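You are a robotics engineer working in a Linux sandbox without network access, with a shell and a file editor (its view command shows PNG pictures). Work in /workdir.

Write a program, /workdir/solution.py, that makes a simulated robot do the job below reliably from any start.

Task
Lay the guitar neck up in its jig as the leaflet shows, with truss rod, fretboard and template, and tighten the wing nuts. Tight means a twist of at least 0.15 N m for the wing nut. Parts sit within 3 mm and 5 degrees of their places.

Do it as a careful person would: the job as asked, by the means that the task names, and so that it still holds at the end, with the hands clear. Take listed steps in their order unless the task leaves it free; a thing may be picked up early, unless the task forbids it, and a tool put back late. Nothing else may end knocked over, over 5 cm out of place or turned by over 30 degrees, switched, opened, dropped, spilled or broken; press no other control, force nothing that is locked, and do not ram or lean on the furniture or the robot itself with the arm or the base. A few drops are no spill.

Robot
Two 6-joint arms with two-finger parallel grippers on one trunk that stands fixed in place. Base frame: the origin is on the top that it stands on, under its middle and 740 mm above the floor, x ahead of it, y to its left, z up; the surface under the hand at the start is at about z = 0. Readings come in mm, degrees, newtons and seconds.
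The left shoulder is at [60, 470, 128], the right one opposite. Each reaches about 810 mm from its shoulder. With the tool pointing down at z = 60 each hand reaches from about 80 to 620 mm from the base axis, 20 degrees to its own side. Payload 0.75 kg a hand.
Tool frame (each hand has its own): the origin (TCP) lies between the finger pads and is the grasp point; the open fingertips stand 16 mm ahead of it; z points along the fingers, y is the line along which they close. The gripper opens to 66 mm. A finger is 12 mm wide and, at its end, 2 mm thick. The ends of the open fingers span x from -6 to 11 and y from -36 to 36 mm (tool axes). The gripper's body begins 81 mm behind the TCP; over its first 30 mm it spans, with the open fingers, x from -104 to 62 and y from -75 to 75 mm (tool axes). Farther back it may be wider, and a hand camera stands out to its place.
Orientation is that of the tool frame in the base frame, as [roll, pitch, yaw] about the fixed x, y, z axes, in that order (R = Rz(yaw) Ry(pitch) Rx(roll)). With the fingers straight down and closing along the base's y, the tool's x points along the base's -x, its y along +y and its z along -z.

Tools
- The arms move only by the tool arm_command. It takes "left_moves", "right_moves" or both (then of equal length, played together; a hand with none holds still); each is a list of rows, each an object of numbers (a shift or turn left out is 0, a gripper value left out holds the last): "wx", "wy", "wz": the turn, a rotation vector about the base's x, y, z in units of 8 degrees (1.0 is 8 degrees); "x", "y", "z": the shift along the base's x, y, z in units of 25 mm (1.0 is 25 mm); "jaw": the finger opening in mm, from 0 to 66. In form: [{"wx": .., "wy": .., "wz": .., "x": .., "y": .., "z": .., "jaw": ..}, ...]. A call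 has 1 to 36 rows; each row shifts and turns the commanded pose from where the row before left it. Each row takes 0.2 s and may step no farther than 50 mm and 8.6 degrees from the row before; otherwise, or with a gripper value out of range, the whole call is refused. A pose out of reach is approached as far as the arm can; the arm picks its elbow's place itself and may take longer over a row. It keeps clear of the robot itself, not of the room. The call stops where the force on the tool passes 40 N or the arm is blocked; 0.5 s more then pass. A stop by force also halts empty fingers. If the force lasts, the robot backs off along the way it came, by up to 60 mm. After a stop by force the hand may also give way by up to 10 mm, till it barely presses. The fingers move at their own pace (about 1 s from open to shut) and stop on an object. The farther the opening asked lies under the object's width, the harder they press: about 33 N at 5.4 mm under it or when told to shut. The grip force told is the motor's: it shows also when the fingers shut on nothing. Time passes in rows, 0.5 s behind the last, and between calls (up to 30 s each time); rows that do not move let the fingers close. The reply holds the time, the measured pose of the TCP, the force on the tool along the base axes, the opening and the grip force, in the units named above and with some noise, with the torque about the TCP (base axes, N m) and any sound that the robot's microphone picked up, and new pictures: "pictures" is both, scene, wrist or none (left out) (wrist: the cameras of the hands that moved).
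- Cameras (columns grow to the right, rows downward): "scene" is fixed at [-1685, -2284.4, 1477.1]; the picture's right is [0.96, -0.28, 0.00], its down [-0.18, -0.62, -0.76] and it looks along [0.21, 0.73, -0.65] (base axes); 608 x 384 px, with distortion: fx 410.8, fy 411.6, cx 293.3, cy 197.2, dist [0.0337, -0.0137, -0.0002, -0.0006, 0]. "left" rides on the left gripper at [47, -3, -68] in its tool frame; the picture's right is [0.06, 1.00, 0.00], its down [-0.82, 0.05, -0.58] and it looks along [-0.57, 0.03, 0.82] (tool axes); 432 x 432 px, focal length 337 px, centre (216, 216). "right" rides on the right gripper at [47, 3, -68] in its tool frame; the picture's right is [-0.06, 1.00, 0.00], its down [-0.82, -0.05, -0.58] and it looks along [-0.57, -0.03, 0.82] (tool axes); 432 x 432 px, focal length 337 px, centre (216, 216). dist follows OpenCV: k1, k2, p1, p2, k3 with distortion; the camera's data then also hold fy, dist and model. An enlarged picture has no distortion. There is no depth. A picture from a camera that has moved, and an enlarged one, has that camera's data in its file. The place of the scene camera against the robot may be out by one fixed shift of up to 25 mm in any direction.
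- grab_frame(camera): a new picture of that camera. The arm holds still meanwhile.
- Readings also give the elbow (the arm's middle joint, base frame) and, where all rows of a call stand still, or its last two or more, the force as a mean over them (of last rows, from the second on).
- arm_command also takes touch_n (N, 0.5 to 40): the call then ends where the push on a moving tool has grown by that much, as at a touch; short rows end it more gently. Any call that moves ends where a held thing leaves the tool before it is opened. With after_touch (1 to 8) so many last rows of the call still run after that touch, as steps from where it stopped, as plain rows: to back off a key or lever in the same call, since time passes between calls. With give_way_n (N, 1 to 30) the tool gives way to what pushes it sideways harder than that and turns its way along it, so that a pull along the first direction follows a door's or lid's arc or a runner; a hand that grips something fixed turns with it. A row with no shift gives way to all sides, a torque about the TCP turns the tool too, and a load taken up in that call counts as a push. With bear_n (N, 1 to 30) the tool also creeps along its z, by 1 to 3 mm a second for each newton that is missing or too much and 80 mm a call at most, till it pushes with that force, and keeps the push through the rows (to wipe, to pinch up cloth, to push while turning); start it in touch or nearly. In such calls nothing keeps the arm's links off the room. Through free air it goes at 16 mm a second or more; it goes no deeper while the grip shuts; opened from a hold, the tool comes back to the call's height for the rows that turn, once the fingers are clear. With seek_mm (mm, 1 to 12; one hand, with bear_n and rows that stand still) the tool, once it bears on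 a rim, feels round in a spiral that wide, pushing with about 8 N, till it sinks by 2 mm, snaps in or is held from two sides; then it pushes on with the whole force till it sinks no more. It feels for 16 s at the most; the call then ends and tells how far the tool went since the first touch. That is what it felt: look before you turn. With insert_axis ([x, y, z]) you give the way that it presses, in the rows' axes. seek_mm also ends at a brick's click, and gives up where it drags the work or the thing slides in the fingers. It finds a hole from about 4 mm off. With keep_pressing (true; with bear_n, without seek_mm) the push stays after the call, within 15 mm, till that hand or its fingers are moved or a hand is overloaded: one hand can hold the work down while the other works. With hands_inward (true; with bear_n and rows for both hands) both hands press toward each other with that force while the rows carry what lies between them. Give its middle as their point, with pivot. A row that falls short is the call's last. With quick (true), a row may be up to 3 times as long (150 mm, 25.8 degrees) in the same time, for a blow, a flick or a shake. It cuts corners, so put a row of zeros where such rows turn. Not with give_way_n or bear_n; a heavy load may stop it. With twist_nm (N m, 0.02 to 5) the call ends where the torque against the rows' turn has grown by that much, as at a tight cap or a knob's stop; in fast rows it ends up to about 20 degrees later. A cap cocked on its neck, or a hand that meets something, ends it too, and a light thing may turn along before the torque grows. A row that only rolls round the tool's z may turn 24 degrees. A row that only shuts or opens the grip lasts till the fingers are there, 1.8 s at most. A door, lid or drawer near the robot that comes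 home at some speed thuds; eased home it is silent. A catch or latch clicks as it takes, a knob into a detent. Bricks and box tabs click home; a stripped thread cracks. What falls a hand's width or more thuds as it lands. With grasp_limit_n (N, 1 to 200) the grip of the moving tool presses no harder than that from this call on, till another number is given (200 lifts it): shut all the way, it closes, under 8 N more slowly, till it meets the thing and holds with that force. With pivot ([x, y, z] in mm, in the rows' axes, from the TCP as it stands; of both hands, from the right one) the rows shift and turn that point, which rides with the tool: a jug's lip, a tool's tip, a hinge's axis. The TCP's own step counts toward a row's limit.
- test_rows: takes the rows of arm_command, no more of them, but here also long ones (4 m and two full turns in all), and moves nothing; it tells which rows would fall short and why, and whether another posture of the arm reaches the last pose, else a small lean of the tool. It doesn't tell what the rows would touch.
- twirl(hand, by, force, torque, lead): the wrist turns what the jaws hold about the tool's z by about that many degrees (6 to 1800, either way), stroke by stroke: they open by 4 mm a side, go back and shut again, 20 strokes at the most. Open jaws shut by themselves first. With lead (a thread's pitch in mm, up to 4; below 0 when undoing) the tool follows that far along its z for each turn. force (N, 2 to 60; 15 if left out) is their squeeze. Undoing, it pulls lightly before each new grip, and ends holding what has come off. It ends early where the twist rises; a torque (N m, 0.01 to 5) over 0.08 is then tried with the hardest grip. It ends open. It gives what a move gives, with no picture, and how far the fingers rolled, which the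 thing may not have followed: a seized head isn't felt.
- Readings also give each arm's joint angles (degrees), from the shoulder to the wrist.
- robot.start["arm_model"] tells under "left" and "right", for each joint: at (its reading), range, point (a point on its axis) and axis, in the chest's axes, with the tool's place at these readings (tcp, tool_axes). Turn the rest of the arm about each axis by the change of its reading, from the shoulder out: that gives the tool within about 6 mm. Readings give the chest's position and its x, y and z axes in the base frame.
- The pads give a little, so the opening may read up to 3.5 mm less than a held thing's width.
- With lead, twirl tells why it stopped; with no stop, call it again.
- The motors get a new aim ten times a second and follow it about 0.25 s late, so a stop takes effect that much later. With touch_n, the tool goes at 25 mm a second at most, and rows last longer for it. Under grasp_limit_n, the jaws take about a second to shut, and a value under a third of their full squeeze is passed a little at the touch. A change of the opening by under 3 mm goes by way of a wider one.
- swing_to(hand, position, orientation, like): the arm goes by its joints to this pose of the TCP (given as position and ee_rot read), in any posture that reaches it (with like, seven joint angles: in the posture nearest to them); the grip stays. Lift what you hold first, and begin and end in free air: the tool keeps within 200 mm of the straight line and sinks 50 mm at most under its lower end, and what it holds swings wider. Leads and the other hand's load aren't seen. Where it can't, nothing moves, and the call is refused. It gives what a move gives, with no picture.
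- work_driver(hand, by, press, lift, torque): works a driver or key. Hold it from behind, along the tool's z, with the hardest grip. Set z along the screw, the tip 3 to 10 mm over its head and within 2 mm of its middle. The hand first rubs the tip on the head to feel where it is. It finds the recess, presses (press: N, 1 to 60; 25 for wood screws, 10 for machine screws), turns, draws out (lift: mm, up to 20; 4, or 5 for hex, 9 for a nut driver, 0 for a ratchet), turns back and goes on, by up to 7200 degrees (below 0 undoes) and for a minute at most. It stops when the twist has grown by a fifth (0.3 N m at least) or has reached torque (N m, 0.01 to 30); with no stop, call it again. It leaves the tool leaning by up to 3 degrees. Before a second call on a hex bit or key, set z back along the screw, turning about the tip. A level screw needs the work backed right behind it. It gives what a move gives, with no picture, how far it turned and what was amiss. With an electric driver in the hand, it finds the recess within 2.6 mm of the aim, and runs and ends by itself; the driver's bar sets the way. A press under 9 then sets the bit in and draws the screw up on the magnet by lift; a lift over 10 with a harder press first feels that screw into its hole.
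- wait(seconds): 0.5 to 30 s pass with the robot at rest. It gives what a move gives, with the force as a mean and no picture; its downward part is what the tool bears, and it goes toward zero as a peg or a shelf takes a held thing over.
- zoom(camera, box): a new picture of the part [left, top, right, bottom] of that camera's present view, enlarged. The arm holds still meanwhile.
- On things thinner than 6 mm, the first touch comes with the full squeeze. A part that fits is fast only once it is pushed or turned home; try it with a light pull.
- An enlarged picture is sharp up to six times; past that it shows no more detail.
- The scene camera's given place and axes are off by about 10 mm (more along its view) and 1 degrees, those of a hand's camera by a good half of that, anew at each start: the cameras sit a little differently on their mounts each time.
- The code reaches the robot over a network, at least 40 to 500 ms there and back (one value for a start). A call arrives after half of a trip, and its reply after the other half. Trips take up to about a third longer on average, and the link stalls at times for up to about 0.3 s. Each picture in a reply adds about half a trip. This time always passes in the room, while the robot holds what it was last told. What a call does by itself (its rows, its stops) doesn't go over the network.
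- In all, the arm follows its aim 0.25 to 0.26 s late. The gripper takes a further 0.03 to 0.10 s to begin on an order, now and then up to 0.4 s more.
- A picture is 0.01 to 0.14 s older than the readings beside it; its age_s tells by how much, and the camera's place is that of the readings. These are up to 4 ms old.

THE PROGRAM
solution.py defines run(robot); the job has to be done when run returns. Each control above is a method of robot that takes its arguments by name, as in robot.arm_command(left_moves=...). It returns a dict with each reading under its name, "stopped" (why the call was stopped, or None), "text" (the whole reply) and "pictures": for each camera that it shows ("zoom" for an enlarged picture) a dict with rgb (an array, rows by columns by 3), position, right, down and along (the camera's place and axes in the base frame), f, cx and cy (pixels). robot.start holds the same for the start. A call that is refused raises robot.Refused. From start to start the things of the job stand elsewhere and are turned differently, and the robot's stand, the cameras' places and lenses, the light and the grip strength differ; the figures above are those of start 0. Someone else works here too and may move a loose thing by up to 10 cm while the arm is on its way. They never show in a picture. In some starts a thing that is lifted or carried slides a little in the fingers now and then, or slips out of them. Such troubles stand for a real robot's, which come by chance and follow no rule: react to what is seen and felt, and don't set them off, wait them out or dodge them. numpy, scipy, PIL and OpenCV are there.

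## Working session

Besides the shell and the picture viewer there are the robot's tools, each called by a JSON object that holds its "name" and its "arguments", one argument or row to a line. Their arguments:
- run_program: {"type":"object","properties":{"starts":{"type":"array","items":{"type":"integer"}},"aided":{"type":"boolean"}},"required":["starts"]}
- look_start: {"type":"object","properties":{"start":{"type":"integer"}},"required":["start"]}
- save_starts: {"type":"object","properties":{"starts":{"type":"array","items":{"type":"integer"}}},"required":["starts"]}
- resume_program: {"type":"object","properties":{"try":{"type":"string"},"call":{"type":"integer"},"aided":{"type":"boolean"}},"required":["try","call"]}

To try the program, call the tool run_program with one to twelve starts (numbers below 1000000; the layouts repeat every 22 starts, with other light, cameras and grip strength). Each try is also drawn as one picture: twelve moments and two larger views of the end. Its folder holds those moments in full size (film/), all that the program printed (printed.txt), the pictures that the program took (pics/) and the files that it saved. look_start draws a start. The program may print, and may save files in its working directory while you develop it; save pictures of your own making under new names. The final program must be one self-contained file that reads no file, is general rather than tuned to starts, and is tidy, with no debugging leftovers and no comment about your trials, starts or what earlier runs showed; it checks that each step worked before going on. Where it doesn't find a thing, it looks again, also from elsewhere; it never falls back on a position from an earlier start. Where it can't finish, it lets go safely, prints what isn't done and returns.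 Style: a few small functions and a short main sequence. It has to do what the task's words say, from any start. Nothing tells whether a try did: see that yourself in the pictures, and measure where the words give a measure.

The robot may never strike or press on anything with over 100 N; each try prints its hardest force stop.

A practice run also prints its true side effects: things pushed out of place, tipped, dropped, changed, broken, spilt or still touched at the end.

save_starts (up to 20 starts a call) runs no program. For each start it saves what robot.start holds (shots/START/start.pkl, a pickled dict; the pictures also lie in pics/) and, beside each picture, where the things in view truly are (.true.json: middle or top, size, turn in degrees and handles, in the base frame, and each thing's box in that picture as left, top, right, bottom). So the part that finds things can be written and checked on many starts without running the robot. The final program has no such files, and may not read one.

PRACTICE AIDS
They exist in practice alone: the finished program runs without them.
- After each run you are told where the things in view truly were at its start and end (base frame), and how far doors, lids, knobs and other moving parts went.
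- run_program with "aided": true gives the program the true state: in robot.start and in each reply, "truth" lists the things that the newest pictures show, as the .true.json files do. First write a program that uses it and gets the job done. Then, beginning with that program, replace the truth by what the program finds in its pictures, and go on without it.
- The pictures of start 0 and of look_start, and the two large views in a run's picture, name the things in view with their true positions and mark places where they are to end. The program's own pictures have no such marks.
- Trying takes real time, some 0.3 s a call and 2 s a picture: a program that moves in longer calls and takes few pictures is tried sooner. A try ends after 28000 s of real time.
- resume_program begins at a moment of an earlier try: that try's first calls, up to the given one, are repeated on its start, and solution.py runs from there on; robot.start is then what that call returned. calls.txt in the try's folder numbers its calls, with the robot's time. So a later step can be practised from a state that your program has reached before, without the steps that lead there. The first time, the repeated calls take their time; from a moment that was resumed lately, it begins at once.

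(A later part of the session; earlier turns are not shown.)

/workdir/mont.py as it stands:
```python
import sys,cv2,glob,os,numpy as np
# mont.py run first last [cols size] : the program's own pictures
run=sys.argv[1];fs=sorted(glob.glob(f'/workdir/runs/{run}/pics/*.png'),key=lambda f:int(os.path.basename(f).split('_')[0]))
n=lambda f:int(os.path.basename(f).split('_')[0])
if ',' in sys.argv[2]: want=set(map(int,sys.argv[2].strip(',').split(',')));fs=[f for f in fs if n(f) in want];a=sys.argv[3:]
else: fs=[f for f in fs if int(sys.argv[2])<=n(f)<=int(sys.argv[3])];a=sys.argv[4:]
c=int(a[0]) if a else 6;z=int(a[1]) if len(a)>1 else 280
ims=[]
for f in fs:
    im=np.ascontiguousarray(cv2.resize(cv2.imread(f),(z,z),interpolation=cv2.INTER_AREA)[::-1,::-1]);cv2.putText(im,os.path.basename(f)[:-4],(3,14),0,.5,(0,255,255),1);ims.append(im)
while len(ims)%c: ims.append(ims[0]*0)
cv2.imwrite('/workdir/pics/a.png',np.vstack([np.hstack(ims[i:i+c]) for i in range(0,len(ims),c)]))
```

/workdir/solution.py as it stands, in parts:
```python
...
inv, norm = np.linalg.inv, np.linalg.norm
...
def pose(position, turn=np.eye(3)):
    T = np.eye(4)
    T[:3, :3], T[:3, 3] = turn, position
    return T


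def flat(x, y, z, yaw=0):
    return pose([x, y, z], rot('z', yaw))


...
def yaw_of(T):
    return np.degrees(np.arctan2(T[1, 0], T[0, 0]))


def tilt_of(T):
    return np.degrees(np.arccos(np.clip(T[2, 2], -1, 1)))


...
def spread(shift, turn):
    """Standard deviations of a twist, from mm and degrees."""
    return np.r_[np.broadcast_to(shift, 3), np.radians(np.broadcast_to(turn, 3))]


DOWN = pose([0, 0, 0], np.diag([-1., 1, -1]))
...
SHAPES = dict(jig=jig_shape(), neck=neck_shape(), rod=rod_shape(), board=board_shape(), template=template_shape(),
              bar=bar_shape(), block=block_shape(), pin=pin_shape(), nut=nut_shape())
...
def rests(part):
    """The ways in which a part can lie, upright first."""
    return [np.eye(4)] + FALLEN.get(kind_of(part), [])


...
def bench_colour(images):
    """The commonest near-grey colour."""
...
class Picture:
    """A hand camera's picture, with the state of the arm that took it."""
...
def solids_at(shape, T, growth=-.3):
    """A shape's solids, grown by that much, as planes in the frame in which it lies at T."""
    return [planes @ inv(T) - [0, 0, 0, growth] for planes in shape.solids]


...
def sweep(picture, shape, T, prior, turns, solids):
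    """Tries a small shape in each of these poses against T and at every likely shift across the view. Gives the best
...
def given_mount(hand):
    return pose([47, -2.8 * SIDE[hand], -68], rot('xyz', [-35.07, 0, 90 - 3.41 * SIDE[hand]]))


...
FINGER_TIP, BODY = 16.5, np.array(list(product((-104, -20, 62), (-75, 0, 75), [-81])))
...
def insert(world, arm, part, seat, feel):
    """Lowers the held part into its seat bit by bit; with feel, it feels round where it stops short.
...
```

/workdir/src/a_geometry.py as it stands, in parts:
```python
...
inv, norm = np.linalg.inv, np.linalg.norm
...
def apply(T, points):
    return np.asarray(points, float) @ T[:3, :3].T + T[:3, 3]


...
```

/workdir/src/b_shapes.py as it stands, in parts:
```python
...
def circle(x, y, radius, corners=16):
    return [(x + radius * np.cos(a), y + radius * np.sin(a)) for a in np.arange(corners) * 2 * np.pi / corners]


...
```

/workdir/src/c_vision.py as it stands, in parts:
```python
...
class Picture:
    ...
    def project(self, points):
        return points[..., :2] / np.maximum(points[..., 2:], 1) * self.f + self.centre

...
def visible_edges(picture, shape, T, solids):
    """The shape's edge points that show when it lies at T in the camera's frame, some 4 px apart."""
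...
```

```bash
cd /workdir && grep -E "INSERT nut" runs/0[23]*_start*/printed.txt | grep False | cut -c1-150 | tail -30; echo; grep -E "INSERT nut" runs/03[1245]_start*/printed.txt | grep True | sed 's/.*\[ *\([-0-9. ]*\)\]$/\1/' | awk '{print $3}' | sort -n | tr '\n' ' '; echo; echo first-turn; for f in runs/03[1245]_start*/printed.txt; do grep -E "INSERT nut|TURN|SOUGHT" $f | awk -v f=$f '/SOUGHT/{s=1} /INSERT nut . True/{n=1;l=$0;next} /TURN/&&n{n=0; if ($7=="True"||s) print f, s, l, $0; s=0}' | cut -c1-330; done
```

```text
runs/022_start19/printed.txt:[385 651s] INSERT nut 2 False [-0.32 -0.49  6.44 -0.01  0.06  0.08]
runs/025_start17/printed.txt:[591 979s] INSERT nut 3 False [-1.64  0.52  5.53  0.18  0.43  0.02]
runs/025_start20/printed.txt:[528 825s] INSERT nut 1 False [ 0.4   1.62  5.75  0.43 -0.33  0.01]
runs/027_start11/printed.txt:[710 1202s] INSERT nut 0 False [-1.63  0.5   4.26  0.22  0.25 -0.  ]
runs/029_start34/printed.txt:[747 1160s] INSERT nut 2 False [ 2.25  1.06  5.76  0.6  -0.6   0.02]
runs/029_start35/printed.txt:[363 497s] INSERT nut 3 False [ 1.14  1.61  4.46  0.56 -0.26  0.38]
runs/030_start29/printed.txt:[433 666s] INSERT nut 3 False [ 2.59  1.16  5.24  0.31 -0.25  0.07]
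runs/030_start36/printed.txt:[414 593s] INSERT nut 1 False [ 1.18 -0.49  5.04 -0.07 -0.14  0.02]
runs/030_start36/printed.txt:[488 729s] INSERT nut 3 False [ 0.29 -0.53  4.5   0.35 -0.22 -0.04]
runs/030_start36/printed.txt:[567 892s] INSERT nut 2 False [ 0.78 -0.35  5.33 -0.05 -0.02  0.03]
runs/030_start41/printed.txt:[560 822s] INSERT nut 1 False [-1.21 -1.61  5.35  0.17  0.03  0.1 ]
runs/030_start43/printed.txt:[538 854s] INSERT nut 1 False [-0.64  0.73  5.32  0.14  0.36 -0.02]
runs/030_start43/printed.txt:[639 1039s] INSERT nut 3 False [-1.15  0.39  5.3   0.32  0.33 -0.05]
runs/031_start48/printed.txt:[654 1028s] INSERT nut 1 False [ 0.41  1.93  5.39  0.44 -0.73  0.12]
runs/032_start57/printed.txt:[545 861s] INSERT nut 0 False [ 0.83  1.5   6.14 -0.16 -0.07  0.07]
runs/032_start59/printed.txt:[598 1100s] INSERT nut 0 False [ 0.27  0.02  9.21 -0.03 -0.19 -0.11]
runs/032_start59/printed.txt:[606 1127s] INSERT nut 0 False [-0.86  0.44  8.86  0.11 -0.06  0.25]
runs/032_start59/printed.txt:[615 1140s] INSERT nut 0 False [ 0.39  0.17  9.12  0.22 -0.32  0.14]
runs/032_start61/printed.txt:[623 985s] INSERT nut 3 False [ 1.1   0.31  5.52  0.02 -0.37 -0.04]
runs/032_start62/printed.txt:[504 773s] INSERT nut 3 False [-0.87  1.69  5.56  0.34  0.48 -0.09]

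-1.29 -0.87 -0.84 -0.83 -0.65 -0.64 -0.63 -0.61 -0.6 -0.6 -0.6 -0.58 -0.57 -0.56 -0.55 -0.54 -0.52 -0.52 -0.52 -0.48 -0.47 -0.47 -0.41 -0.41 -0.41 -0.38 -0.37 -0.34 -0.33 -0.33 -0.31 -0.3 -0.3 -0.3 -0.29 -0.28 -0.28 -0.27 -0.26 -0.25 -0.24 -0.23 -0.22 -0.21 -0.2 -0.19 -0.18 -0.18 -0.18 -0.17 -0.16 -0.14 -0.13 -0.13 -0.12 -0.11 -0.08 -0.05 -0.04 -0.04 -0.02 -0.02 -0.01 -0. 0.01 0.03 0.03 0.03 0.04 0.05 0.06 0.08 0.08 0.1 0.11 0.11 0.15 0.16 0.18 0.2 0.21 0.26 0.27 0.27 0.27 0.29 0.3 0.3 0.31 0.32 0.32 0.33 0.34 0.34 0.35 0.35 0.36 0.39 0.39 0.39 0.41 0.41 0.42 0.42 0.42 0.43 0.43 0.49 0.49 0.51 0.54 0.59 0.59 0.62 0.64 0.66 0.66 0.68 0.69 0.7 0.75 0.78 0.81 0.82 0.85 0.86 0.87 0.87 0.88 0.89 0.89 0.9 0.91 0.93 0.94 0.94 0.95 0.97 0.97 0.97 1.01 1.03 1.03 1.04 1.04 1.08 1.09 1.11 1.12 1.14 1.14 1.15 1.19 1.2 1.21 1.21 1.21 1.22 1.22 1.23 1.28 1.29 1.3 1.3 1.34 1.36 1.37 1.38 1.41 1.41 1.42 1.42 1.43 1.44 1.49 2.14 3.47 
first-turn
runs/031_start48/printed.txt 1 [439 608s] INSERT nut 0 True [-0.2  -0.27  0.39 -0.07 -0.    0.17] [440 612s] TURN nut 0 0.2 False z 5.6 tool [363.32 172.32  84.21] give [ 1.34  0.36  4.63 -0.42 -0.45  1.29] F [-0.4, 1.1, 8.5] M [0.07, 0.11, 0.08] w 12.9 roll 154.0
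runs/031_start51/printed.txt 1 [353 564s] INSERT nut 0 True [ 0.08 -0.21 -0.   -0.16 -0.06  0.  ] [354 568s] TURN nut 0 0.2 False z 5.7 tool [416.52 274.17  83.52] give [-2.51 -2.57  3.79 -0.07  0.15  1.  ] F [-3.4, 0.6, 11.3] M [-0.05, 0.04, 0.14] w 12.5 roll 154.0
runs/031_start53/printed.txt 1 [401 563s] INSERT nut 2 True [-0.29 -0.1   0.42  0.06  0.13  0.25] [402 566s] TURN nut 2 0.2 False z 5.6 tool [416.53 170.59  84.04] give [ 0.11 -0.23  5.13 -0.28 -0.29  0.76] F [-2.9, 3.3, 8.4] M [-0.06, 0.0, 0.1] w 12.6 roll 154.5
runs/031_start54/printed.txt 1 [502 759s] INSERT nut 3 True [ 0.06  0.2  -0.13  0.13  0.08  0.15] [503 763s] TURN nut 3 0.2 False z 5.6 tool [409.71 174.47  83.83] give [-2.3  -2.29  4.52 -0.33 -0.06  0.75] F [-0.1, -0.2, 12.1] M [0.07, 0.21, 0.11] w 12.5 roll 154.2
runs/031_start56/printed.txt 1 [393 572s] INSERT nut 2 True [ 0.24 -0.29 -0.13 -0.05 -0.05 -0.01] [394 575s] TURN nut 2 0.2 False z 5.6 tool [411.74 169.26  83.62] give [-1.3  -1.29  5.12 -0.13 -0.03  0.88] F [-0.8, 1.0, 9.6] M [-0.15, -0.04, 0.08] w 13.1 roll 154.3
runs/032_start59/printed.txt 1 [415 693s] INSERT nut 3 True [-0.27 -0.23 -0.47 -0.01  0.17  0.06] [416 696s] TURN nut 3 0.2 False z 5.6 tool [413.92 222.13  83.49] give [-1.98 -1.11  4.99 -0.1  -0.13  1.04] F [-3.8, 3.0, 14.1] M [-0.11, 0.05, 0.09] w 13.1 roll 154.1
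runs/032_start59/printed.txt 1 [629 1174s] INSERT nut 0 True [ 1.87 -2.05  3.47 -0.33 -0.31 -0.71] [630 1177s] TURN nut 0 0.2 False z 5.7 tool [325.2   20.68  87.98] give [ 0.69 -0.4   7.98  1.21 -0.02  0.95] F [2.0, -2.7, 9.4] M [0.21, 0.18, 0.1] w 12.4 roll 154.2
runs/032_start61/printed.txt 1 [409 581s] INSERT nut 1 True [ 0.36  0.2   0.1   0.21 -0.09  0.03] [410 584s] TURN nut 1 0.2 False z 5.6 tool [414.54 171.4   83.18] give [-1.46 -3.23  4.62 -0.19 -0.04  0.88] F [-1.4, 0.4, 8.5] M [-0.07, -0.06, 0.11] w 12.5 roll 154.1
runs/032_start64/printed.txt 1 [445 699s] INSERT nut 1 True [ 0.27 -0.21 -0.29  0.01 -0.27 -0.09] [446 702s] TURN nut 1 0.2 False z 5.6 tool [367.27 124.56  83.24] give [-2.66 -2.64  1.26  0.06  0.23  0.69] F [-0.3, -0.3, 9.6] M [-0.18, -0.05, 0.09] w 13.3 roll 154.1
runs/032_start65/printed.txt 1 [460 706s] INSERT nut 1 True [-0.19  0.14  1.42 -0.06  0.01  0.27] [461 709s] TURN nut 1 0.2 False z 5.6 tool [407.84 126.66  83.88] give [-2.05 -0.65  0.58  0.24  0.25  0.76] F [-2.6, 3.3, 5.5] M [0.04, -0.1, 0.1] w 13.1 roll 154.3
runs/034_start70/printed.txt 1 [395 604s] INSERT nut 3 True [ 0.17 -0.14 -0.34  0.18 -0.13 -0.12] [396 608s] TURN nut 3 0.2 False z 5.6 tool [361.79 172.74  83.74] give [-1.4  -1.16  5.16 -0.31  0.05  0.87] F [-1.3, 1.8, 11.7] M [-0.06, 0.04, 0.11] w 13.2 roll 154.3
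runs/034_start74/printed.txt 1 [385 610s] INSERT nut 3 True [ 0.23  0.04 -0.12  0.05  0.18  0.08] [386 614s] TURN nut 3 0.2 False z 5.6 tool [414.08 174.33  83.59] give [-1.08 -1.36  4.98 -0.21 -0.04  1.32] F [-3.8, 2.5, 8.0] M [-0.1, -0.03, 0.14] w 13.1 roll 154.0
runs/034_start76/printed.txt 1 [385 527s] INSERT nut 1 True [-0.26 -0.45 -0.83 -0.13  0.25  0.02] [386 530s] TURN nut 1 0.2 False z 5.6 tool [410.02 174.94  83.63] give [-2.29 -1.21  3.91 -0.14  0.21  1.03] F [-3.8, 2.4, 11.0] M [-0.08, -0.03, 0.04] w 13.3 roll 154.1
runs/034_start77/printed.txt 1 [403 558s] INSERT nut 1 True [ 1.13 -0.16  0.49 -0.03  0.1  -0.05] [404 562s] TURN nut 1 0.2 False z 5.6 tool [413.96 171.32  84.27] give [ 0.16 -0.87  5.73 -0.49 -0.43  1.22] F [2.0, -0.8, 13.4] M [0.08, 0.18, 0.13] w 13.1 roll 154.2
runs/034_start78/printed.txt 1 [359 479s] INSERT nut 2 True [-0.27 -0.36 -0.33 -0.21  0.18 -0.11] [360 482s] TURN nut 2 0.2 False z 5.6 tool [411.29 168.58  83.41] give [-2.1  -1.59  4.65 -0.2  -0.03  0.7 ] F [-1.1, 1.0, 12.7] M [-0.05, 0.13, 0.1] w 13.3 roll 154.2
runs/035_start83/printed.txt 1 [384 660s] INSERT nut 1 True [ 0.21 -0.18  0.35 -0.01  0.02 -0.06] [385 663s] TURN nut 1 0.2 False z 5.6 tool [413.5  171.65  83.39] give [-2.91 -2.39  4.95 -0.17  0.06  0.77] F [-3.8, 2.8, 10.8] M [-0.07, -0.06, 0.09] w 13.1 roll 154.1
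runs/035_start84/printed.txt 1 [388 578s] INSERT nut 2 True [-0.12 -0.01 -0.28 -0.13  0.21 -0.16] [389 581s] TURN nut 2 0.2 False z 5.6 tool [410.14 172.88  83.63] give [-0.99 -1.05  4.63 -0.15 -0.14  1.05] F [-1.4, 2.4, 10.1] M [-0.12, -0.02, 0.08] w 13.3 roll 154.1
runs/035_start87/printed.txt 1 [386 692s] INSERT nut 1 True [-0.05 -0.25 -0.6  -0.14  0.32  0.09] [387 696s] TURN nut 1 0.2 False z 5.6 tool [408.6  127.04  82.97] give [-1.45 -1.    4.2  -0.25  0.03  0.67] F [-0.8, 1.9, 9.2] M [0.0, 0.0, 0.05] w 13.1 roll 154.4
runs/035_start90/printed.txt 1 [388 599s] INSERT nut 0 True [ 0.33  0.1   0.97 -0.06  0.03 -0.  ] [389 602s] TURN nut 0 0.2 False z 5.6 tool [409.7  167.65  83.61] give [-0.32 -0.59  0.78 -0.08 -0.12  0.51] F [0.9, -0.2, 7.0] M [0.06, -0.04, 0.1] w 13.4 roll 154.6
```

```bash
cd /workdir && for f in runs/03[45]_start*/printed.txt; do awk '/ sweep /{s=$4} /   nut (True|False) jig/{print s, $4}' $f; done | sort -n | awk '{a[int($1*20)/20 " " $2]++} END{for(k in a) print k, a[k]}' | sort -n; cat src/c_vision.py | sed -n '/^def sweep/,/^def [a-z_]*(/p'
```

```text
0.35 True 2
0.4 True 24
0.45 True 65
0.5 True 115
0.55 True 110
0.6 True 70
0.65 True 31
0.7 True 7
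def sweep(picture, shape, T, prior, turns, solids):
    """Tries a small shape in each of these poses against T and at every likely shift across the view. Gives the best
    share of its edges that lie on steps of brightness, with that shift in pixels and that pose."""
    slopes = picture.slopes(T[None, :3, 3], T[:3, 3])[0]
    doubt = slopes @ prior @ slopes.T + np.eye(2)
    span = int(min(3.5 * np.sqrt(doubt.diagonal().max()), 14 * picture.f / T[2, 3]))
    shifts = np.dstack(np.meshgrid(*[np.arange(-span, span + 1)] * 2))
    light = np.ascontiguousarray(picture.colours[..., 2])
    steps = abs(np.dstack([cv2.Sobel(light, -1, 1, 0), cv2.Sobel(light, -1, 0, 1)]) @ np.float32(circle(0, 0, 1)[:8]).T)
    steps = cv2.blur(np.clip((steps - 2 * np.roll(steps, 4, -1)) / .15 - .3, 0, 1), (3, 3))
    steps, best = np.pad(steps.transpose(2, 0, 1), ((0, 0), (span, span), (span, span))), (0, None, None)
    for turn in turns:
        pixel, normal = visible_edges(picture, shape, T @ turn, solids)[:2]
        directions = np.int32(np.round(np.arctan2(normal[:, 1], normal[:, 0]) * 8 / np.pi)) % 8
        score = -(shifts @ inv(doubt) * shifts).sum(2) / 250
        for (u, v), direction in zip(np.int32(pixel), directions):
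            score += steps[direction, v:v + len(score), u:u + len(score)] / max(len(pixel), 50)
        if score.max() > best[0]:
            best = score.max(), shifts.reshape(-1, 2)[score.argmax()], turn
    return best


def mosaic(views, grid, layers):
```

```bash
cd /workdir && python3 mont.py 036_start98 532,539,542,547 4 420; sed -n 440,470p runs/036_start98/calls.txt | awk '{printf "%s:%s:%s ", $1,$2,substr($4,1,4)}'; for n in 539 542 547; do cat runs/036_start98/pics/${n}_zoom.json; echo; done; grep -n "TURN\|INSERT\|ON STUD\|SOUGHT" runs/032_start59/printed.txt | sed -n '/nut 0/p' | cut -c1-200 | head -30
```

```text
440:612.9:swin 441:614.1:arm_ 442:614.1:grab 443:615.8:arm_ 444:617.4:arm_ 445:617.4:grab 446:617.6:zoom 447:619.3:arm_ 448:620.9:arm_ 449:622.4:arm_ 450:624.0:arm_ 451:625.5:arm_ 452:629.0:arm_ 453:632.4:arm_ 454:634.0:arm_ 455:636.9:arm_ 456:638.1:arm_ 457:638.1:zoom 458:641.5:arm_ 459:643.0:arm_ 460:646.7:arm_ 461:649.9:arm_ 462:651.5:arm_ 463:654.4:arm_ 464:657.4:arm_ 465:658.9:arm_ 466:661.9:arm_ 467:665.1:arm_ 468:666.6:arm_ 469:668.2:arm_ 470:671.6:arm_ {"position": [72.3, 5.3, 210.9], "right": [-0.1265, 0.9912, -0.0398], "down": [0.7687, 0.1234, 0.6276], "along": [0.6269, 0.0488, -0.7775], "f": 667.4, "cx": 204.1, "cy": 428.0, "age_s": 0.11}
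{"position": [73.1, 11.5, 122.4], "right": [-0.1473, 0.9888, -0.0262], "down": [0.7633, 0.1305, 0.6328], "along": [0.6291, 0.0731, -0.7739], "f": 433.0, "cx": 222.4, "cy": 277.7, "age_s": 0.11}
{"position": [71.4, 9.9, 81.1], "right": [-0.1483, 0.9886, -0.0249], "down": [0.7651, 0.1307, 0.6305], "along": [0.6266, 0.0744, -0.7758], "f": 336.8, "cx": 216.0, "cy": 216.0, "age_s": 0.097}
650:[598 1100s] INSERT nut 0 False [ 0.27  0.02  9.21 -0.03 -0.19 -0.11]
670:[606 1127s] INSERT nut 0 False [-0.86  0.44  8.86  0.11 -0.06  0.25]
688:[615 1140s] INSERT nut 0 False [ 0.39  0.17  9.12  0.22 -0.32  0.14]
709:[629 1174s] INSERT nut 0 True [ 1.87 -2.05  3.47 -0.33 -0.31 -0.71]
710:[630 1177s] TURN nut 0 0.2 False z 5.7 tool [325.2   20.68  87.98] give [ 0.69 -0.4   7.98  1.21 -0.02  0.95] F [2.0, -2.7, 9.4] M [0.21, 0.18, 0.1] w 12.4 roll 154.2
714:[636 1191s] TURN nut 0 0.2 False z 5.1 tool [325.61  20.58  84.89] give [ 1.62 -0.19  1.5   0.11 -0.21  1.39] F [0.0, 0.7, 3.0] M [0.1, -0.08, 0.08] w 13.4 roll 154.0
716:[641 1203s] TURN nut 0 0.2 False z 4.6 tool [325.71  20.58  84.9 ] give [ 2.1  -0.38  1.53 -0.38 -0.32  1.31] F [-3.3, 4.1, 1.3] M [-0.22, -0.04, 0.06] w 13.1 roll 154.2
718:[646 1216s] TURN nut 0 0.2 False z 4.1 tool [325.31  20.77  83.89] give [ 0.64 -0.67 -1.04  0.06 -0.13  1.18] F [2.1, -4.2, 5.3] M [0.12, 0.09, 0.09] w 13.0 roll 154.2
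720:[649 1224s] TURN nut 0 0.2 False z 3.6 tool [324.7   21.17  83.89] give [ 0.01  0.59 -1.11  0.29  0.06  0.97] F [-0.1, -0.1, 1.2] M [0.0, -0.02, 0.1] w 13.2 roll 154.3
722:[652 1232s] TURN nut 0 0.2 False z 3.1 tool [326.61  20.38  82.9 ] give [ 3.11 -1.72 -1.77 -0.6  -0.17  1.56] F [1.9, -0.8, -0.5] M [0.01, 0.12, 0.07] w 13.3 roll 154.1
724:[655 1241s] TURN nut 0 0.2 False z 2.6 tool [326.62  19.88  81.4 ] give [ 2.29 -2.31 -3.2  -0.13 -0.01  1.05] F [-0.2, -1.2, 0.4] M [0.16, -0.02, 0.1] w 12.8 roll 154.5
726:[658 1250s] TURN nut 0 0.2 False z 2.1 tool [324.    21.57  82.28] give [-0.79  1.59 -1.62  0.52  0.38  0.87] F [0.1, 2.0, 6.9] M [-0.07, -0.12, 0.09] w 12.5 roll 154.4
728:[661 1259s] TURN nut 0 0.2 False z 1.6 tool [325.01  20.97  81.19] give [-0.3  -0.31 -2.   -0.07  0.07  0.81] F [-3.0, 4.1, 0.7] M [-0.09, -0.18, 0.1] w 12.3 roll 154.4
730:[664 1268s] TURN nut 0 0.2 False z 1.1 tool [325.91  20.37  80.99] give [ 1.79 -1.9  -1.39 -0.24  0.18  0.97] F [-3.0, 3.1, -0.3] M [-0.31, -0.15, 0.1] w 12.4 roll 154.5
736:[666 1270s] ON STUD nut 0 True z 1.1 TRUE bar 0 [367.0, 20.0, 54.0] yaw -91.0 tilt 0 z [46.0, 62.0] est (370.0,21.3,45.7 yaw -90.23 tilt 0.35)
810:[730 1402s] ON STUD nut 0 True z 1.1 TRUE bar 0 [367.0, 19.0, 54.0] yaw -90.0 tilt 1 z [45.0, 63.0] est (370.0,21.3,45.7 yaw -90.27 tilt 0.41)
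813:[733 1408s] TURN nut 0 0.2 True z 1.0 tool [323.24  35.61  74.86] give [0. 0. 0. 0. 0. 0.] F [4.2, -3.8, 2.1] M [-0.18, -0.05, -0.13] w 1.9 roll 28.0
819:[735 1410s] ON STUD nut 0 True z 0.7 TRUE bar 0 [367.0, 19.0, 54.0] yaw -90.0 tilt 1 z [45.0, 63.0] est (370.0,21.3,45.7 yaw -90.27 tilt 0.41)
823:[743 1434s] TURN nut 0 0.3 False z 0.5 tool [325.66  21.68  81.31] give [ 1.04  0.04 -1.45  0.08 -0.08  1.45] F [-1.7, 3.7, 2.1] M [0.0, 0.02, 0.18] w 12.4 roll -83.6
829:[745 1436s] ON STUD nut 0 True z 0.8 TRUE bar 0 [367.0, 19.0, 54.0] yaw -90.0 tilt 1 z [45.0, 63.0] est (370.0,21.3,45.7 yaw -90.27 tilt 0.41)
832:[748 1447s] TURN nut 0 0.2 True z 0.2 tool [325.04  20.96  82.3 ] give [0. 0. 0. 0. 0. 0.] F [1.2, -0.2, -0.7] M [0.01, 0.05, -0.29] w 12.3 roll 128.3
838:[750 1448s] ON STUD nut 0 True z 0.5 TRUE bar 0 [367.0, 19.0, 54.0] yaw -90.0 tilt 0 z [46.0, 62.0] est (369.9,21.1,45.7 yaw -90.23 tilt 0.35)
842:[758 1473s] TURN nut 0 0.3 False z 0.3 tool [323.83  22.34  81.79] give [-0.88  1.71 -1.43  0.09  0.43  1.14] F [-0.7, 0.8, 5.0] M [0.18, -0.09, 0.42] w 12.4 roll -2.7
848:[760 1475s] ON STUD nut 0 True z 0.3 TRUE bar 0 [367.0, 19.0, 54.0] yaw -90.0 tilt 0 z [46.0, 62.0] est (369.9,21.1,45.7 yaw -90.23 tilt 0.35)
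851:[763 1482s] TURN nut 0 0.2 True z 0.2 tool [324.06  23.17  81.4 ] give [0. 0. 0. 0. 0. 0.] F [-0.7, 0.5, 1.3] M [-0.06, -0.04, -0.31] w 12.6 roll 10.4
857:[765 1483s] ON STUD nut 0 True z -0.6 TRUE bar 0 [367.0, 19.0, 54.0] yaw -90.0 tilt 0 z [46.0, 62.0] est (369.9,21.1,45.7 yaw -90.23 tilt 0.35)
862:[771 1497s] TURN nut 0 0.3 True z -0.7 tool [324.2   23.09  78.96] give [0. 0. 0. 0. 0. 0.] F [1.3, -1.2, 0.3] M [0.03, -0.05, 0.04] w 12.5 roll 21.3
868:[773 1498s] ON STUD nut 0 True z -0.0 TRUE bar 0 [367.0, 19.0, 54.0] yaw -90.0 tilt 0 z [46.0, 62.0] est (369.9,21.0,45.8 yaw -90.20 tilt 0.27)
```

View /workdir/pics/a.png

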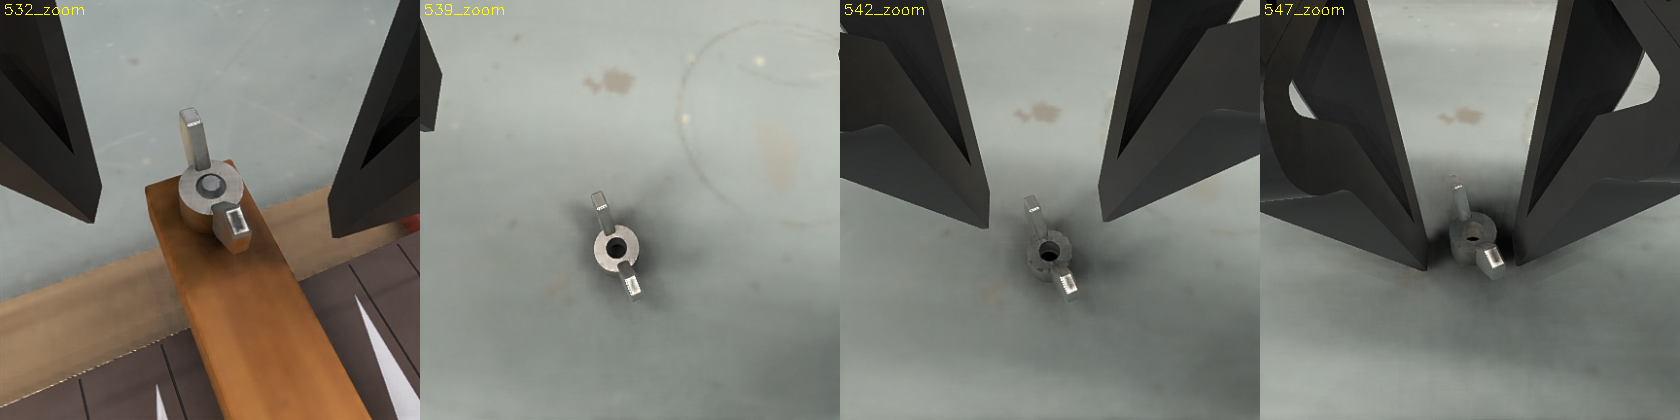

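```bash
cd /workdir && sed -n '1,/^def sweep/p' src/c_vision.py
```

```text
# ---------------------------------------------------------------- matching shapes to pictures

def log_colours(rgb):
    logs = np.log(np.float32(rgb) + 4)
    return np.dstack([logs[..., 0] - logs[..., 1], logs[..., 2] - logs[..., 1], logs.mean(-1)])


def bench_colour(images):
    """The commonest near-grey colour."""
    pixels = np.vstack([log_colours(cv2.blur(rgb, (3, 3))).reshape(-1, 3) for rgb in images])
    pixels = pixels[(pixels[:, 2] > 4.3) & (pixels[:, 2] < 5.45)]
    counts = cv2.GaussianBlur(np.histogram2d(*pixels[:, :2].T, bins=60, range=[[-.3, .3]] * 2)[0], (0, 0), 2)[:38]
    peak = np.array(np.unravel_index(counts.argmax(), counts.shape)) / 100 - .295
    return np.float32(np.median(pixels[abs(pixels[:, :2] - peak).max(1) < .05], 0))


def misfit(seen, colours, shadow=False):
    """Squared distance of pixels from these colours. Where the picture is burnt out the hue counts less; in shadow
    the brightness does, above all for strong colours."""
    off = seen[..., :3] - COLOUR_MEAN[colours]
    slack = COLOUR_SPREAD[colours] + seen[..., 3:] @ np.float32([[.1, .03, .05], [0, .07, 0]])
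    if shadow:
        slack[..., 2] += np.maximum(.2, norm(COLOUR_MEAN[colours, :2], axis=-1)) * (off[..., 2] < 0)
    return ((off / slack) ** 2).sum(-1)


class Picture:
    """A hand camera's picture, with the state of the arm that took it."""

    def __init__(self, data, hand, joints, opening, bench):
        self.hand, self.joints, self.fingers = hand, joints, finger_shape(opening)
        self.f, self.centre, self.size = data['f'], np.array([data['cx'], data['cy']]), len(data['rgb'])
        rgb = cv2.GaussianBlur(np.float32(data['rgb']), (0, 0), .6)
        burnt = np.clip(np.dstack([rgb.max(-1), rgb[..., 2]]) / 10 - 24.2, 0, 1)
        self.colours = np.dstack([log_colours(rgb) - bench, burnt])
        grey = (abs(self.colours[..., :2]).max(-1) < .04) & (abs(self.colours[..., 2]) < .5)
        if grey.mean() > .05:
            self.colours[..., 2] -= .7 * np.median(self.colours[grey, 2])
        self.maps = {}

    def project(self, points):
        return points[..., :2] / np.maximum(points[..., 2:], 1) * self.f + self.centre

    def slopes(self, points, origin):
        """Pixels by which points move, per twist about origin."""
        shift = np.dstack([np.tile(np.eye(2), (len(points), 1, 1)), -points[:, :2] / points[:, 2:]])
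        shift *= self.f / points[:, 2:, None]
        return np.dstack([shift, np.cross((points - origin)[:, None], shift)])

    def classes(self):
        """Per pixel, how much it looks like each material. Steel is told by grey detail, black by a dark dot."""
        likely = np.exp(-misfit(self.colours[..., None, :], slice(None)) / 2) / COLOUR_SPREAD.prod(1)
        likely[..., COLOUR['steel']] /= 10
        shares = likely / (likely.sum(-1, keepdims=True) + .05)
        for alike in ([COLOUR['wood'], COLOUR['pine']], [COLOUR['white'], COLOUR['maple']]):
            shares[..., alike] = shares[..., alike].sum(-1, keepdims=True)
        light = np.ascontiguousarray(self.colours[..., 2])
        detail = light - (cv2.medianBlur(np.uint8(np.clip(light * 50 + 150, 0, 255)), 41) / 50 - 3)
        grey = np.exp(-(norm(cv2.blur(self.colours[..., :2], (5, 5)), axis=-1) / .14) ** 4)
        shares[..., COLOUR['steel']] = grey * np.clip(cv2.blur(abs(detail), (3, 3)) / .15 - .3, 0, 1)
        filled = cv2.morphologyEx(light, cv2.MORPH_CLOSE, cv2.getStructuringElement(cv2.MORPH_ELLIPSE, (17, 17)))
        shares[..., COLOUR['black']] = np.clip((filled - light) / .5 - .4, 0, 1)
        robot = cv2.morphologyEx(np.uint8(light < -.8), cv2.MORPH_OPEN, np.ones((19, 19), np.uint8))
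        return np.float32((shares - .3) * (cv2.dilate(robot, np.ones((9, 9), np.uint8)) == 0)[..., None])

    def likeness(self, pixels, colours, blur=0):
        """How much the pixels look like these colours: from -0.3 to 0.7, and 0 where they cannot be seen."""
        if not self.maps:
            self.maps[0] = np.pad(self.classes(), ((1, 1), (1, 1), (0, 0)))
        if blur not in self.maps:
            self.maps = {0: self.maps[0], blur: cv2.blur(self.maps[0], (blur, blur), borderType=cv2.BORDER_REPLICATE)}
        cells = np.clip(pixels + 1, 0, self.size + 1).astype(int)
        return self.maps[blur][cells[..., 1], cells[..., 0], colours]


def solids_at(shape, T, growth=-.3):
    """A shape's solids, grown by that much, as planes in the frame in which it lies at T."""
    return [planes @ inv(T) - [0, 0, 0, growth] for planes in shape.solids]


def hidden(points, solids):
    """Which points, in the camera's frame, lie behind a solid."""
    ends = points * (1 - 4 / norm(points, axis=1, keepdims=True))
    behind = np.zeros(len(points), bool)
    for planes in solids:
        rate = ends @ planes[:, :3].T + 1e-9
        cut = -planes[:, 3] / rate
        behind |= np.where(rate < 0, cut, 0).max(1) < np.where(rate > 0, cut, 1).min(1).clip(None, 1)
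    return behind


def visible_edges(picture, shape, T, solids):
    """The shape's edge points that show when it lies at T in the camera's frame, some 4 px apart."""
    rows = shape.edges
    point, (outward, tangent, depth) = apply(T, rows[:, :3]), (rows[:, k:k + 3] @ T[:3, :3].T for k in (3, 6, 9))
    kind, colour = rows[:, 13], rows[:, 12].astype(int)
    curved = kind == ROUND
    across = np.cross(tangent[curved], point[curved])
    outward[curved] = across / norm(across, axis=1, keepdims=True) * rows[curved, 9:10]
    point[curved] += outward[curved]
    pixel = picture.project(point)
    normal = (picture.project(point + tangent / 10) - pixel)[:, ::-1] * [1, -1]
    normal *= np.sign(((picture.project(point + outward / 10) - pixel) * normal).sum(1))[:, None]
    normal /= norm(normal, axis=1, keepdims=True) + 1e-9
    flank = ((picture.project(point + depth) - pixel) * normal).sum(1)
    shows = (flank < .7) | curved | (kind == CREASE) & (flank > 3.5)
    k = np.flatnonzero(shows & (point[:, 2] > 20) & (abs(pixel - picture.size / 2) < picture.size / 2 - 4).all(1))
    cell = np.c_[pixel[k] // 4, (np.arctan2(*normal[k].T) * 2 / np.pi + .3) % 4 // 1] @ [1, 500, 250000]
    k = k[np.unique(cell, return_index=True)[1]]
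    k = k[~hidden(point[k], solids + solids_at(shape, T))]
    darker = (kind == CREASE) & (flank > 1) | (kind == HOLE)
    return pixel[k], normal[k], picture.slopes(point[k], T[:3, 3]), colour[k], darker[k]


def find_edges(picture, pixel, normal, colour, darker, reach):
    """Along each normal: how well each step of colour suits the edge, how far out it lies, and whether the part or
    its shadow is too dark there to tell."""
    steps = np.arange(-reach - 3, reach + 3.01, .5)
    grid = pixel[:, None] + normal[:, None] * steps[:, None] - .5
    along = (normal[:, ::-1] * [1, -1])[:, None]
    seen = sum(cv2.remap(picture.colours, *np.float32(grid + along * k).transpose(2, 0, 1), cv2.INTER_LINEAR,
                         borderMode=cv2.BORDER_REPLICATE) for k in (-1, 0, 1)) / 3

    def at(values, shift):
        return values[:, 6 + shift:len(steps) - 6 + shift]

    strange, seen = misfit(seen, colour[:, None], shadow=True), seen[..., :3]
    rgb = np.exp(seen @ np.float32([[2, -1, -1], [-1, -1, 2], [3, 3, 3]]) / 3)
    slope = norm(at(rgb, 1) - at(rgb, -1), axis=-1)
    before, after = np.roll(slope, 1, 1), np.roll(slope, -1, 1)
    contrast = norm((at(seen, 3) - at(seen, -3)) * [2, 2, 1], axis=-1)
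    darker = darker | (colour == COLOUR['white'])
    leaves = np.where(darker[:, None], at(seen, 4)[..., 2] < at(seen, -4)[..., 2] - .08,
                      np.clip((at(strange, 4) - at(strange, -4) - 1) / 3, SHINE[colour, None], 1))
    merit = ((slope >= before) & (slope > after)) * leaves * np.clip(contrast / .3 - .3, 0, 1)
    merit /= 1 + (np.minimum(at(strange, -4), at(strange, -6)) / 12) ** 3
    merit[:, [0, -1]] = 0
    fraction = (before - after) / 4 / np.minimum(before - 2 * slope + after, -1e-6)
    too_dark = (seen[:, :13, 2].mean(1) < -.95) | (seen[:, -10:-7, 2].mean(1) < -.75)
    return merit, steps[6:-6] + np.clip(fraction, -.3, .3), too_dark


def rough_fit(picture, shape, T, prior, solids, blur):
    """The twist, drawn from the prior, that best puts the shape's spots on their colours."""
    points = apply(T, shape.spots[:, :3])
    shows = (points[:, 2] > 30) & ~hidden(points, solids + solids_at(shape, T))
    shows &= (abs(picture.project(points) - picture.size / 2) < .6 * picture.size).all(1)
    points, colours, weights = points[shows], shape.spots[shows, 3].astype(int), shape.spots[shows, 4]
    pixel, slopes = picture.project(points), picture.slopes(points, T[:3, 3])
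    mean, cov, random = np.zeros(6), prior, np.random.default_rng(0)
    for blur in [b for b in (25, 17, 11, 7) if b <= blur] + [5, 5, 5]:
        tries = random.multivariate_normal(mean, cov, 1500, check_valid='ignore')
        score = picture.likeness(pixel + np.tensordot(tries, slopes, (1, 2)), colours, blur) @ weights
        best = tries[np.argsort((tries @ inv(prior) * tries).sum(1) / 4 - score)[:50]]
        mean, cov = best.mean(0), np.cov(best.T) * 1.5
    return mean


def edge_fit(picture, shape, T, prior, solids, twist, reach):
    """Draws a shape from that twist to the edges within reach. Gives how well it ends on them, and what fit gives."""
    twist = np.r_[twist, 0]                     # the seventh unknown is by how many px all edges seem to swell
    stiffness = block_diag(inv(prior), np.hypot(.4, shape.swell * picture.f / T[2, 3]) ** -2)
    for reach in np.geomspace(reach, 3, 2 + int(np.log2(reach / 3))).round():
        pixel, normal, both_ways, colour, darker = visible_edges(picture, shape, moved(T, twist), solids)
        if len(pixel) < 12:
            return -1, None
        merit, offset, covered = find_edges(picture, pixel, normal, colour, darker, reach)
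        slopes, rows = np.c_[np.einsum('ni,nij->nj', normal, both_ways), ~darker], np.arange(len(pixel))
        offset += (slopes[:, :6] @ twist[:6])[:, None]
        for width in np.geomspace(reach / 1.5, reach / 4, 4):
            weight = merit / (1 + ((offset - (slopes @ twist)[:, None]) / width) ** 2) ** 2
            pick = weight.argmax(1)
            matrix, vector = (slopes.T * weight[rows, pick]) @ slopes, slopes.T @ (weight * offset)[rows, pick]
            twist = np.linalg.solve(matrix + stiffness, vector)
    agree = (merit[rows, pick] > .15) & (abs(offset[rows, pick] - slopes @ twist) < 1.5)
    if (agree | ~covered).sum() < 12:
        return -1, None
    floor = 2 * np.einsum('nij,nik->jk', both_ways, both_ways) / len(pixel) + 1e-3 * np.eye(6)
    share = eigvalsh(*(slopes[k, :6].T @ slopes[k, :6] + floor for k in (agree, agree | ~covered)))[0]
    share = min(share, agree.mean() * 2)
    swell = matrix[:6, 6] / (matrix[6, 6] + stiffness[6, 6])
    worth = agree.mean() + share / 2 - min(twist @ stiffness @ twist / 300, .5)
    return worth, (matrix[:6, :6] - np.outer(swell, matrix[6, :6]), vector[:6] - swell * vector[6], share)


def fit(picture, shape, T, prior, solids):
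    """Fits a shape expected at T. Gives the information on its twist (matrix and vector) and the share of the edges
    that agree, taken in the direction where it is least; None if too little of the shape should show."""
    slopes = visible_edges(picture, shape, T, solids)[2]
    if len(slopes) < 12:
        return None
    doubt = np.sqrt(np.percentile((slopes @ prior * slopes).sum(2).max(1), 80))
    starts = [(np.zeros(6), np.clip(2.5 * doubt + 2, 4, 44))]
    if doubt > 6 and len(shape.spots):
        starts = [(np.zeros(6), 12), (rough_fit(picture, shape, T, prior, solids, doubt * 1.5), 12)]
    return max((edge_fit(picture, shape, T, prior, solids, *start) for start in starts), key=lambda end: end[0])[1]


def sweep(picture, shape, T, prior, turns, solids):
```

{"name": "save_starts", "arguments": {
  "starts": [97,98]
}}

```text
shots/97: start.pkl, pics/000_scene.true.json, pics/000_right.true.json, pics/000_left.true.json
shots/98: start.pkl, pics/000_scene.true.json, pics/000_right.true.json, pics/000_left.true.json
```

```bash
cd /workdir && cat > dev/re98.py <<'E'
import sys, json, pickle, glob
sys.path.insert(0, '/workdir')
from solution import *
np.set_printoptions(precision=2, suppress=True, linewidth=200)
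def load(run, name):
    d = json.load(open(f'runs/{run}/pics/{name}.json')); d['rgb'] = cv2.imread(f'runs/{run}/pics/{name}.png')[..., ::-1].copy(); return d
def cam(d): return pose(d['position'], Rotation.from_matrix(np.transpose([d['right'], d['down'], d['along']])).as_matrix())
run = '036_start98'
bench = bench_colour([cv2.imread(f)[..., ::-1] for f in sorted(glob.glob(f'runs/{run}/pics/0[01]?_left.png'))])
d = load(run, '547_zoom'); pic = Picture(d, 'left', None, 28, bench)
C = cam(d); tool = C @ inv(given_mount('left'))
nut = tool @ flat(1, 0, FINGER_TIP) @ DOWN @ flat(0, 0, 0, 20)
print(nut[:3, 3], yaw_of(nut))
T = inv(C) @ nut; solids = solids_at(pic.fingers, inv(C) @ tool, .8)
prior = np.diag(spread(3.3, 0) ** 2)
for way in rests('nut'):
    yaws = range(-180, 180, 4) if tilt_of(way) else range(-88, 90, 4)
    sc = [(sweep(pic, SHAPES['nut'], T, prior, [flat(0, 0, 0, y) @ way], solids)[:2], y) for y in yaws]
    sc.sort(key=lambda s: -s[0][0]); print(round(tilt_of(way)), [(round(s[0][0], 2), s[0][1].tolist(), s[1]) for s in sc[:8]])
E
OMP_NUM_THREADS=1 python3 dev/re98.py
```

```text
[123.03  15.66   0.07] 25.247770762101464
0 [(np.float64(0.31), [-13, 2], -4), (np.float64(0.3), [-7, -6], 48), (np.float64(0.3), [-11, 7], -60), (np.float64(0.29), [-15, 4], -64), (np.float64(0.29), [-1, -2], 16), (np.float64(0.29), [-6, -3], 12), (np.float64(0.29), [1, -2], -68), (np.float64(0.29), [-5, 3], 4)]
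90 [(np.float64(0.4), [-5, -8], -124), (np.float64(0.39), [-7, -8], -120), (np.float64(0.36), [-3, -11], -128), (np.float64(0.36), [-1, -6], -116), (np.float64(0.34), [20, -11], 168), (np.float64(0.34), [-8, -9], -132), (np.float64(0.33), [-1, -8], -104), (np.float64(0.33), [0, -8], -108)]
90 [(np.float64(0.33), [9, 4], -8), (np.float64(0.33), [-6, -8], -112), (np.float64(0.33), [-4, -12], -108), (np.float64(0.32), [-7, -5], -80), (np.float64(0.32), [7, 12], -12), (np.float64(0.32), [-3, -2], -120), (np.float64(0.31), [-3, -9], -100), (np.float64(0.31), [-4, 8], -116)]
120 [(np.float64(0.44), [-1, -4], -108), (np.float64(0.41), [-3, -5], -104), (np.float64(0.4), [-6, -5], -112), (np.float64(0.4), [-6, -5], -116), (np.float64(0.4), [-5, -15], -92), (np.float64(0.36), [-1, 15], -124), (np.float64(0.36), [-6, -11], -80), (np.float64(0.35), [-11, -11], -120)]
```

```bash
cd /workdir && cat >> dev/re98.py <<'E'
def draw(turn, shift):
    px = visible_edges(pic, SHAPES['nut'], T @ turn, solids)[0] + shift
    c = pic.project(apply(T, (0, 0, 10))); z = 4
    im = cv2.warpAffine(d['rgb'], np.array([[z, 0, 320 - z * (c[0] - .5) - .5], [0, z, 320 - z * (c[1] - .5) - .5]]), (640, 640), flags=cv2.INTER_CUBIC)
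    im = np.uint8(255 * (im / 255) ** .6)
    for v in px: cv2.circle(im, tuple(np.int32(((v - c) * z + 319.5) * 8)), 10, (255, 0, 255), -1, cv2.LINE_AA, 3)
    return im[::-1, ::-1, ::-1]
ims = [draw(flat(0, 0, 0, -4), [-13, 2]), draw(flat(0, 0, 0, -108) @ rests('nut')[3], [-1, -4]), draw(flat(0, 0, 0, 0), [999, 999])]
cv2.imwrite('pics/a.png', np.hstack(ims))
E
OMP_NUM_THREADS=1 python3 dev/re98.py >/dev/null
```

```text
(no output)
```

View /workdir/pics/a.png

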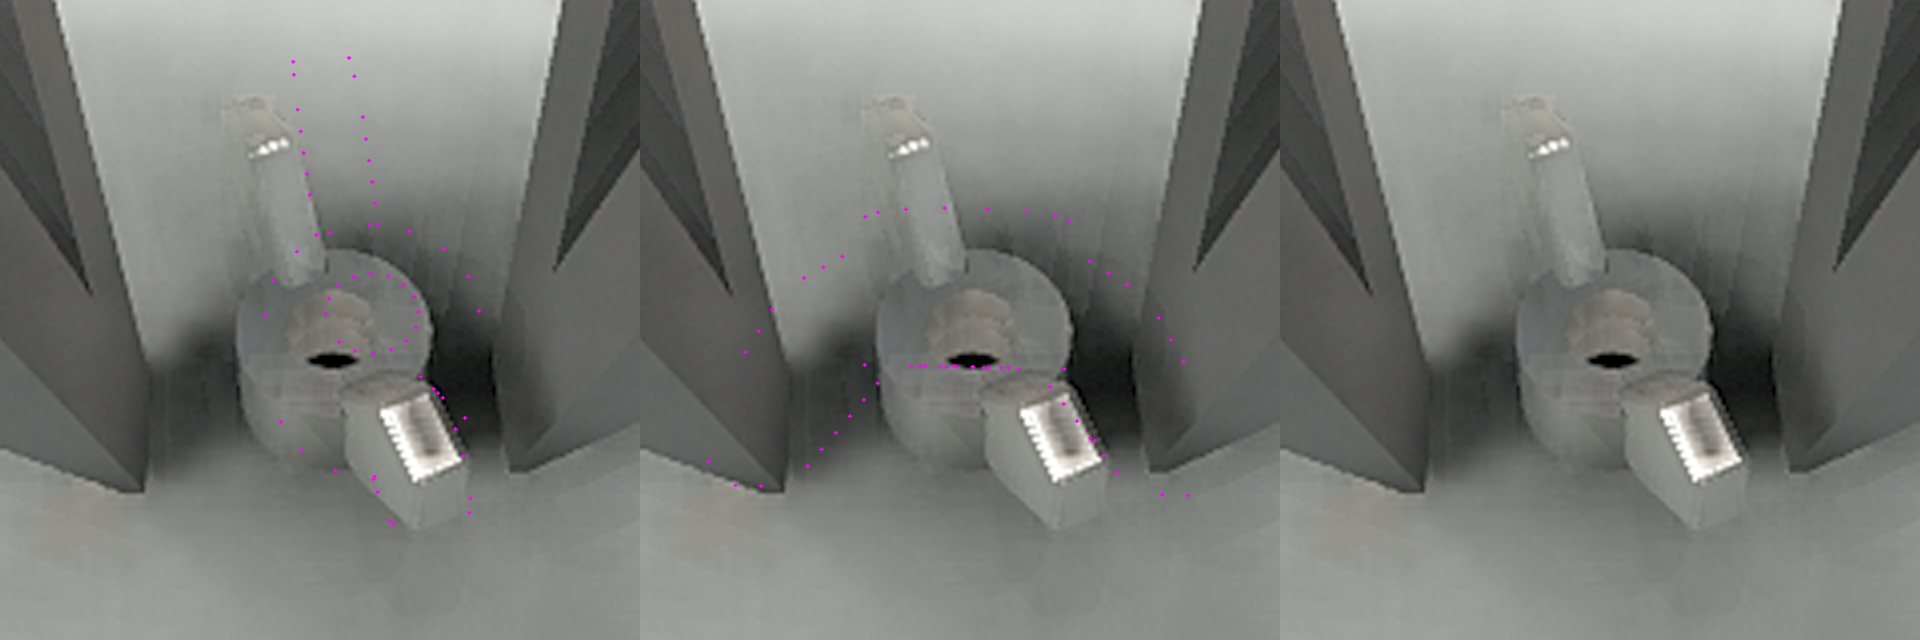

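```bash
cd /workdir && cat >> dev/re98.py <<'E'
print('scan')
for dz in (0, 3, 6, 9, 12):
    T2 = pose(T[:3, 3] * (1 + dz / norm(T[:3, 3])), T[:3, :3]); out = []
    for way in rests('nut'):
        yaws = range(-180, 180, 4) if tilt_of(way) else range(-88, 90, 4)
        s, sh, turn = sweep(pic, SHAPES['nut'], T2, prior, [flat(0, 0, 0, y) @ way for y in yaws], solids); out.append((round(float(s), 2), sh.tolist(), round(yaw_of(turn))))
    print(dz, out)
E
OMP_NUM_THREADS=1 python3 dev/re98.py | sed -n '/scan/,$p'; grep -h -B4 "close in" runs/03[45]_start*/printed.txt | grep sweep | awk '{printf "%s ", $4}' | fold -w 200; echo;  grep -c "close in False" runs/03[45]_start*/printed.txt | grep -v ":0"
```

```text
scan
0 [(0.31, [-13, 2], -4), (0.4, [-5, -8], -124), (0.33, [9, 4], -8), (0.44, [-1, -4], -108)]
3 [(0.32, [-2, -2], 32), (0.46, [-7, -7], -120), (0.37, [-10, -7], -108), (0.49, [-2, -5], -108)]
6 [(0.36, [-3, -1], 32), (0.46, [-6, -7], -120), (0.36, [-9, -7], -108), (0.52, [-8, -6], -116)]
9 [(0.39, [-3, 0], 8), (0.47, [-6, -6], -120), (0.38, [-13, -9], -108), (0.52, [-8, -5], -116)]
12 [(0.4, [-4, 0], 8), (0.46, [-8, -2], -124), (0.42, [-10, -8], -104), (0.56, [-9, -4], -116)]
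0.66 0.62 0.53 0.53 0.67 0.65 0.65 0.58 0.58 0.72 0.63 0.60 0.67 0.58 0.58 0.41 0.41 0.63 0.72 0.46 0.46 0.53 0.53 0.51 0.51 0.58 0.58 0.67 0.53 0.53 0.64 0.58 0.58 0.44 0.44 0.69 0.56 0.56 0.58 0.58 
0.56 0.56 0.47 0.47 0.51 0.51 0.55 0.55 0.37 0.39 0.51 0.51 0.55 0.55 0.60 0.60 0.52 0.52 0.54 0.54 0.66 0.55 0.55 0.47 0.47 0.64 0.61 0.50 0.50 0.57 0.57 0.50 0.50 0.64 0.65 0.67 0.55 0.55 0.69 0.61 
0.62 0.58 0.58 0.50 0.50 0.46 0.46 0.53 0.53 0.60 0.63 0.68 0.69 0.65 0.73 0.49 0.49 0.43 0.43 0.45 0.45 0.60 0.48 0.48 0.57 0.57 0.61 0.55 0.55 0.49 0.49 0.60 0.60 0.71 0.59 0.59 0.59 0.59 0.47 0.47 
0.61 0.50 0.50 0.62 0.57 0.57 0.58 0.58 0.55 0.55 0.59 0.59 0.65 0.59 0.59 0.66 0.48 0.48 0.49 0.49 0.63 0.72 0.50 0.50 0.56 0.56 0.69 0.55 0.55 0.56 0.56 0.67 0.58 0.58 0.55 0.55 0.46 0.46 0.68 0.56 
0.56 0.48 0.48 0.59 0.59 0.51 0.51 0.57 0.57 0.56 0.56 0.69 0.64 0.54 0.54 0.50 0.50 0.63 0.56 0.56 0.73 0.48 0.48 0.65 0.58 0.58 0.63 0.58 0.58 
```

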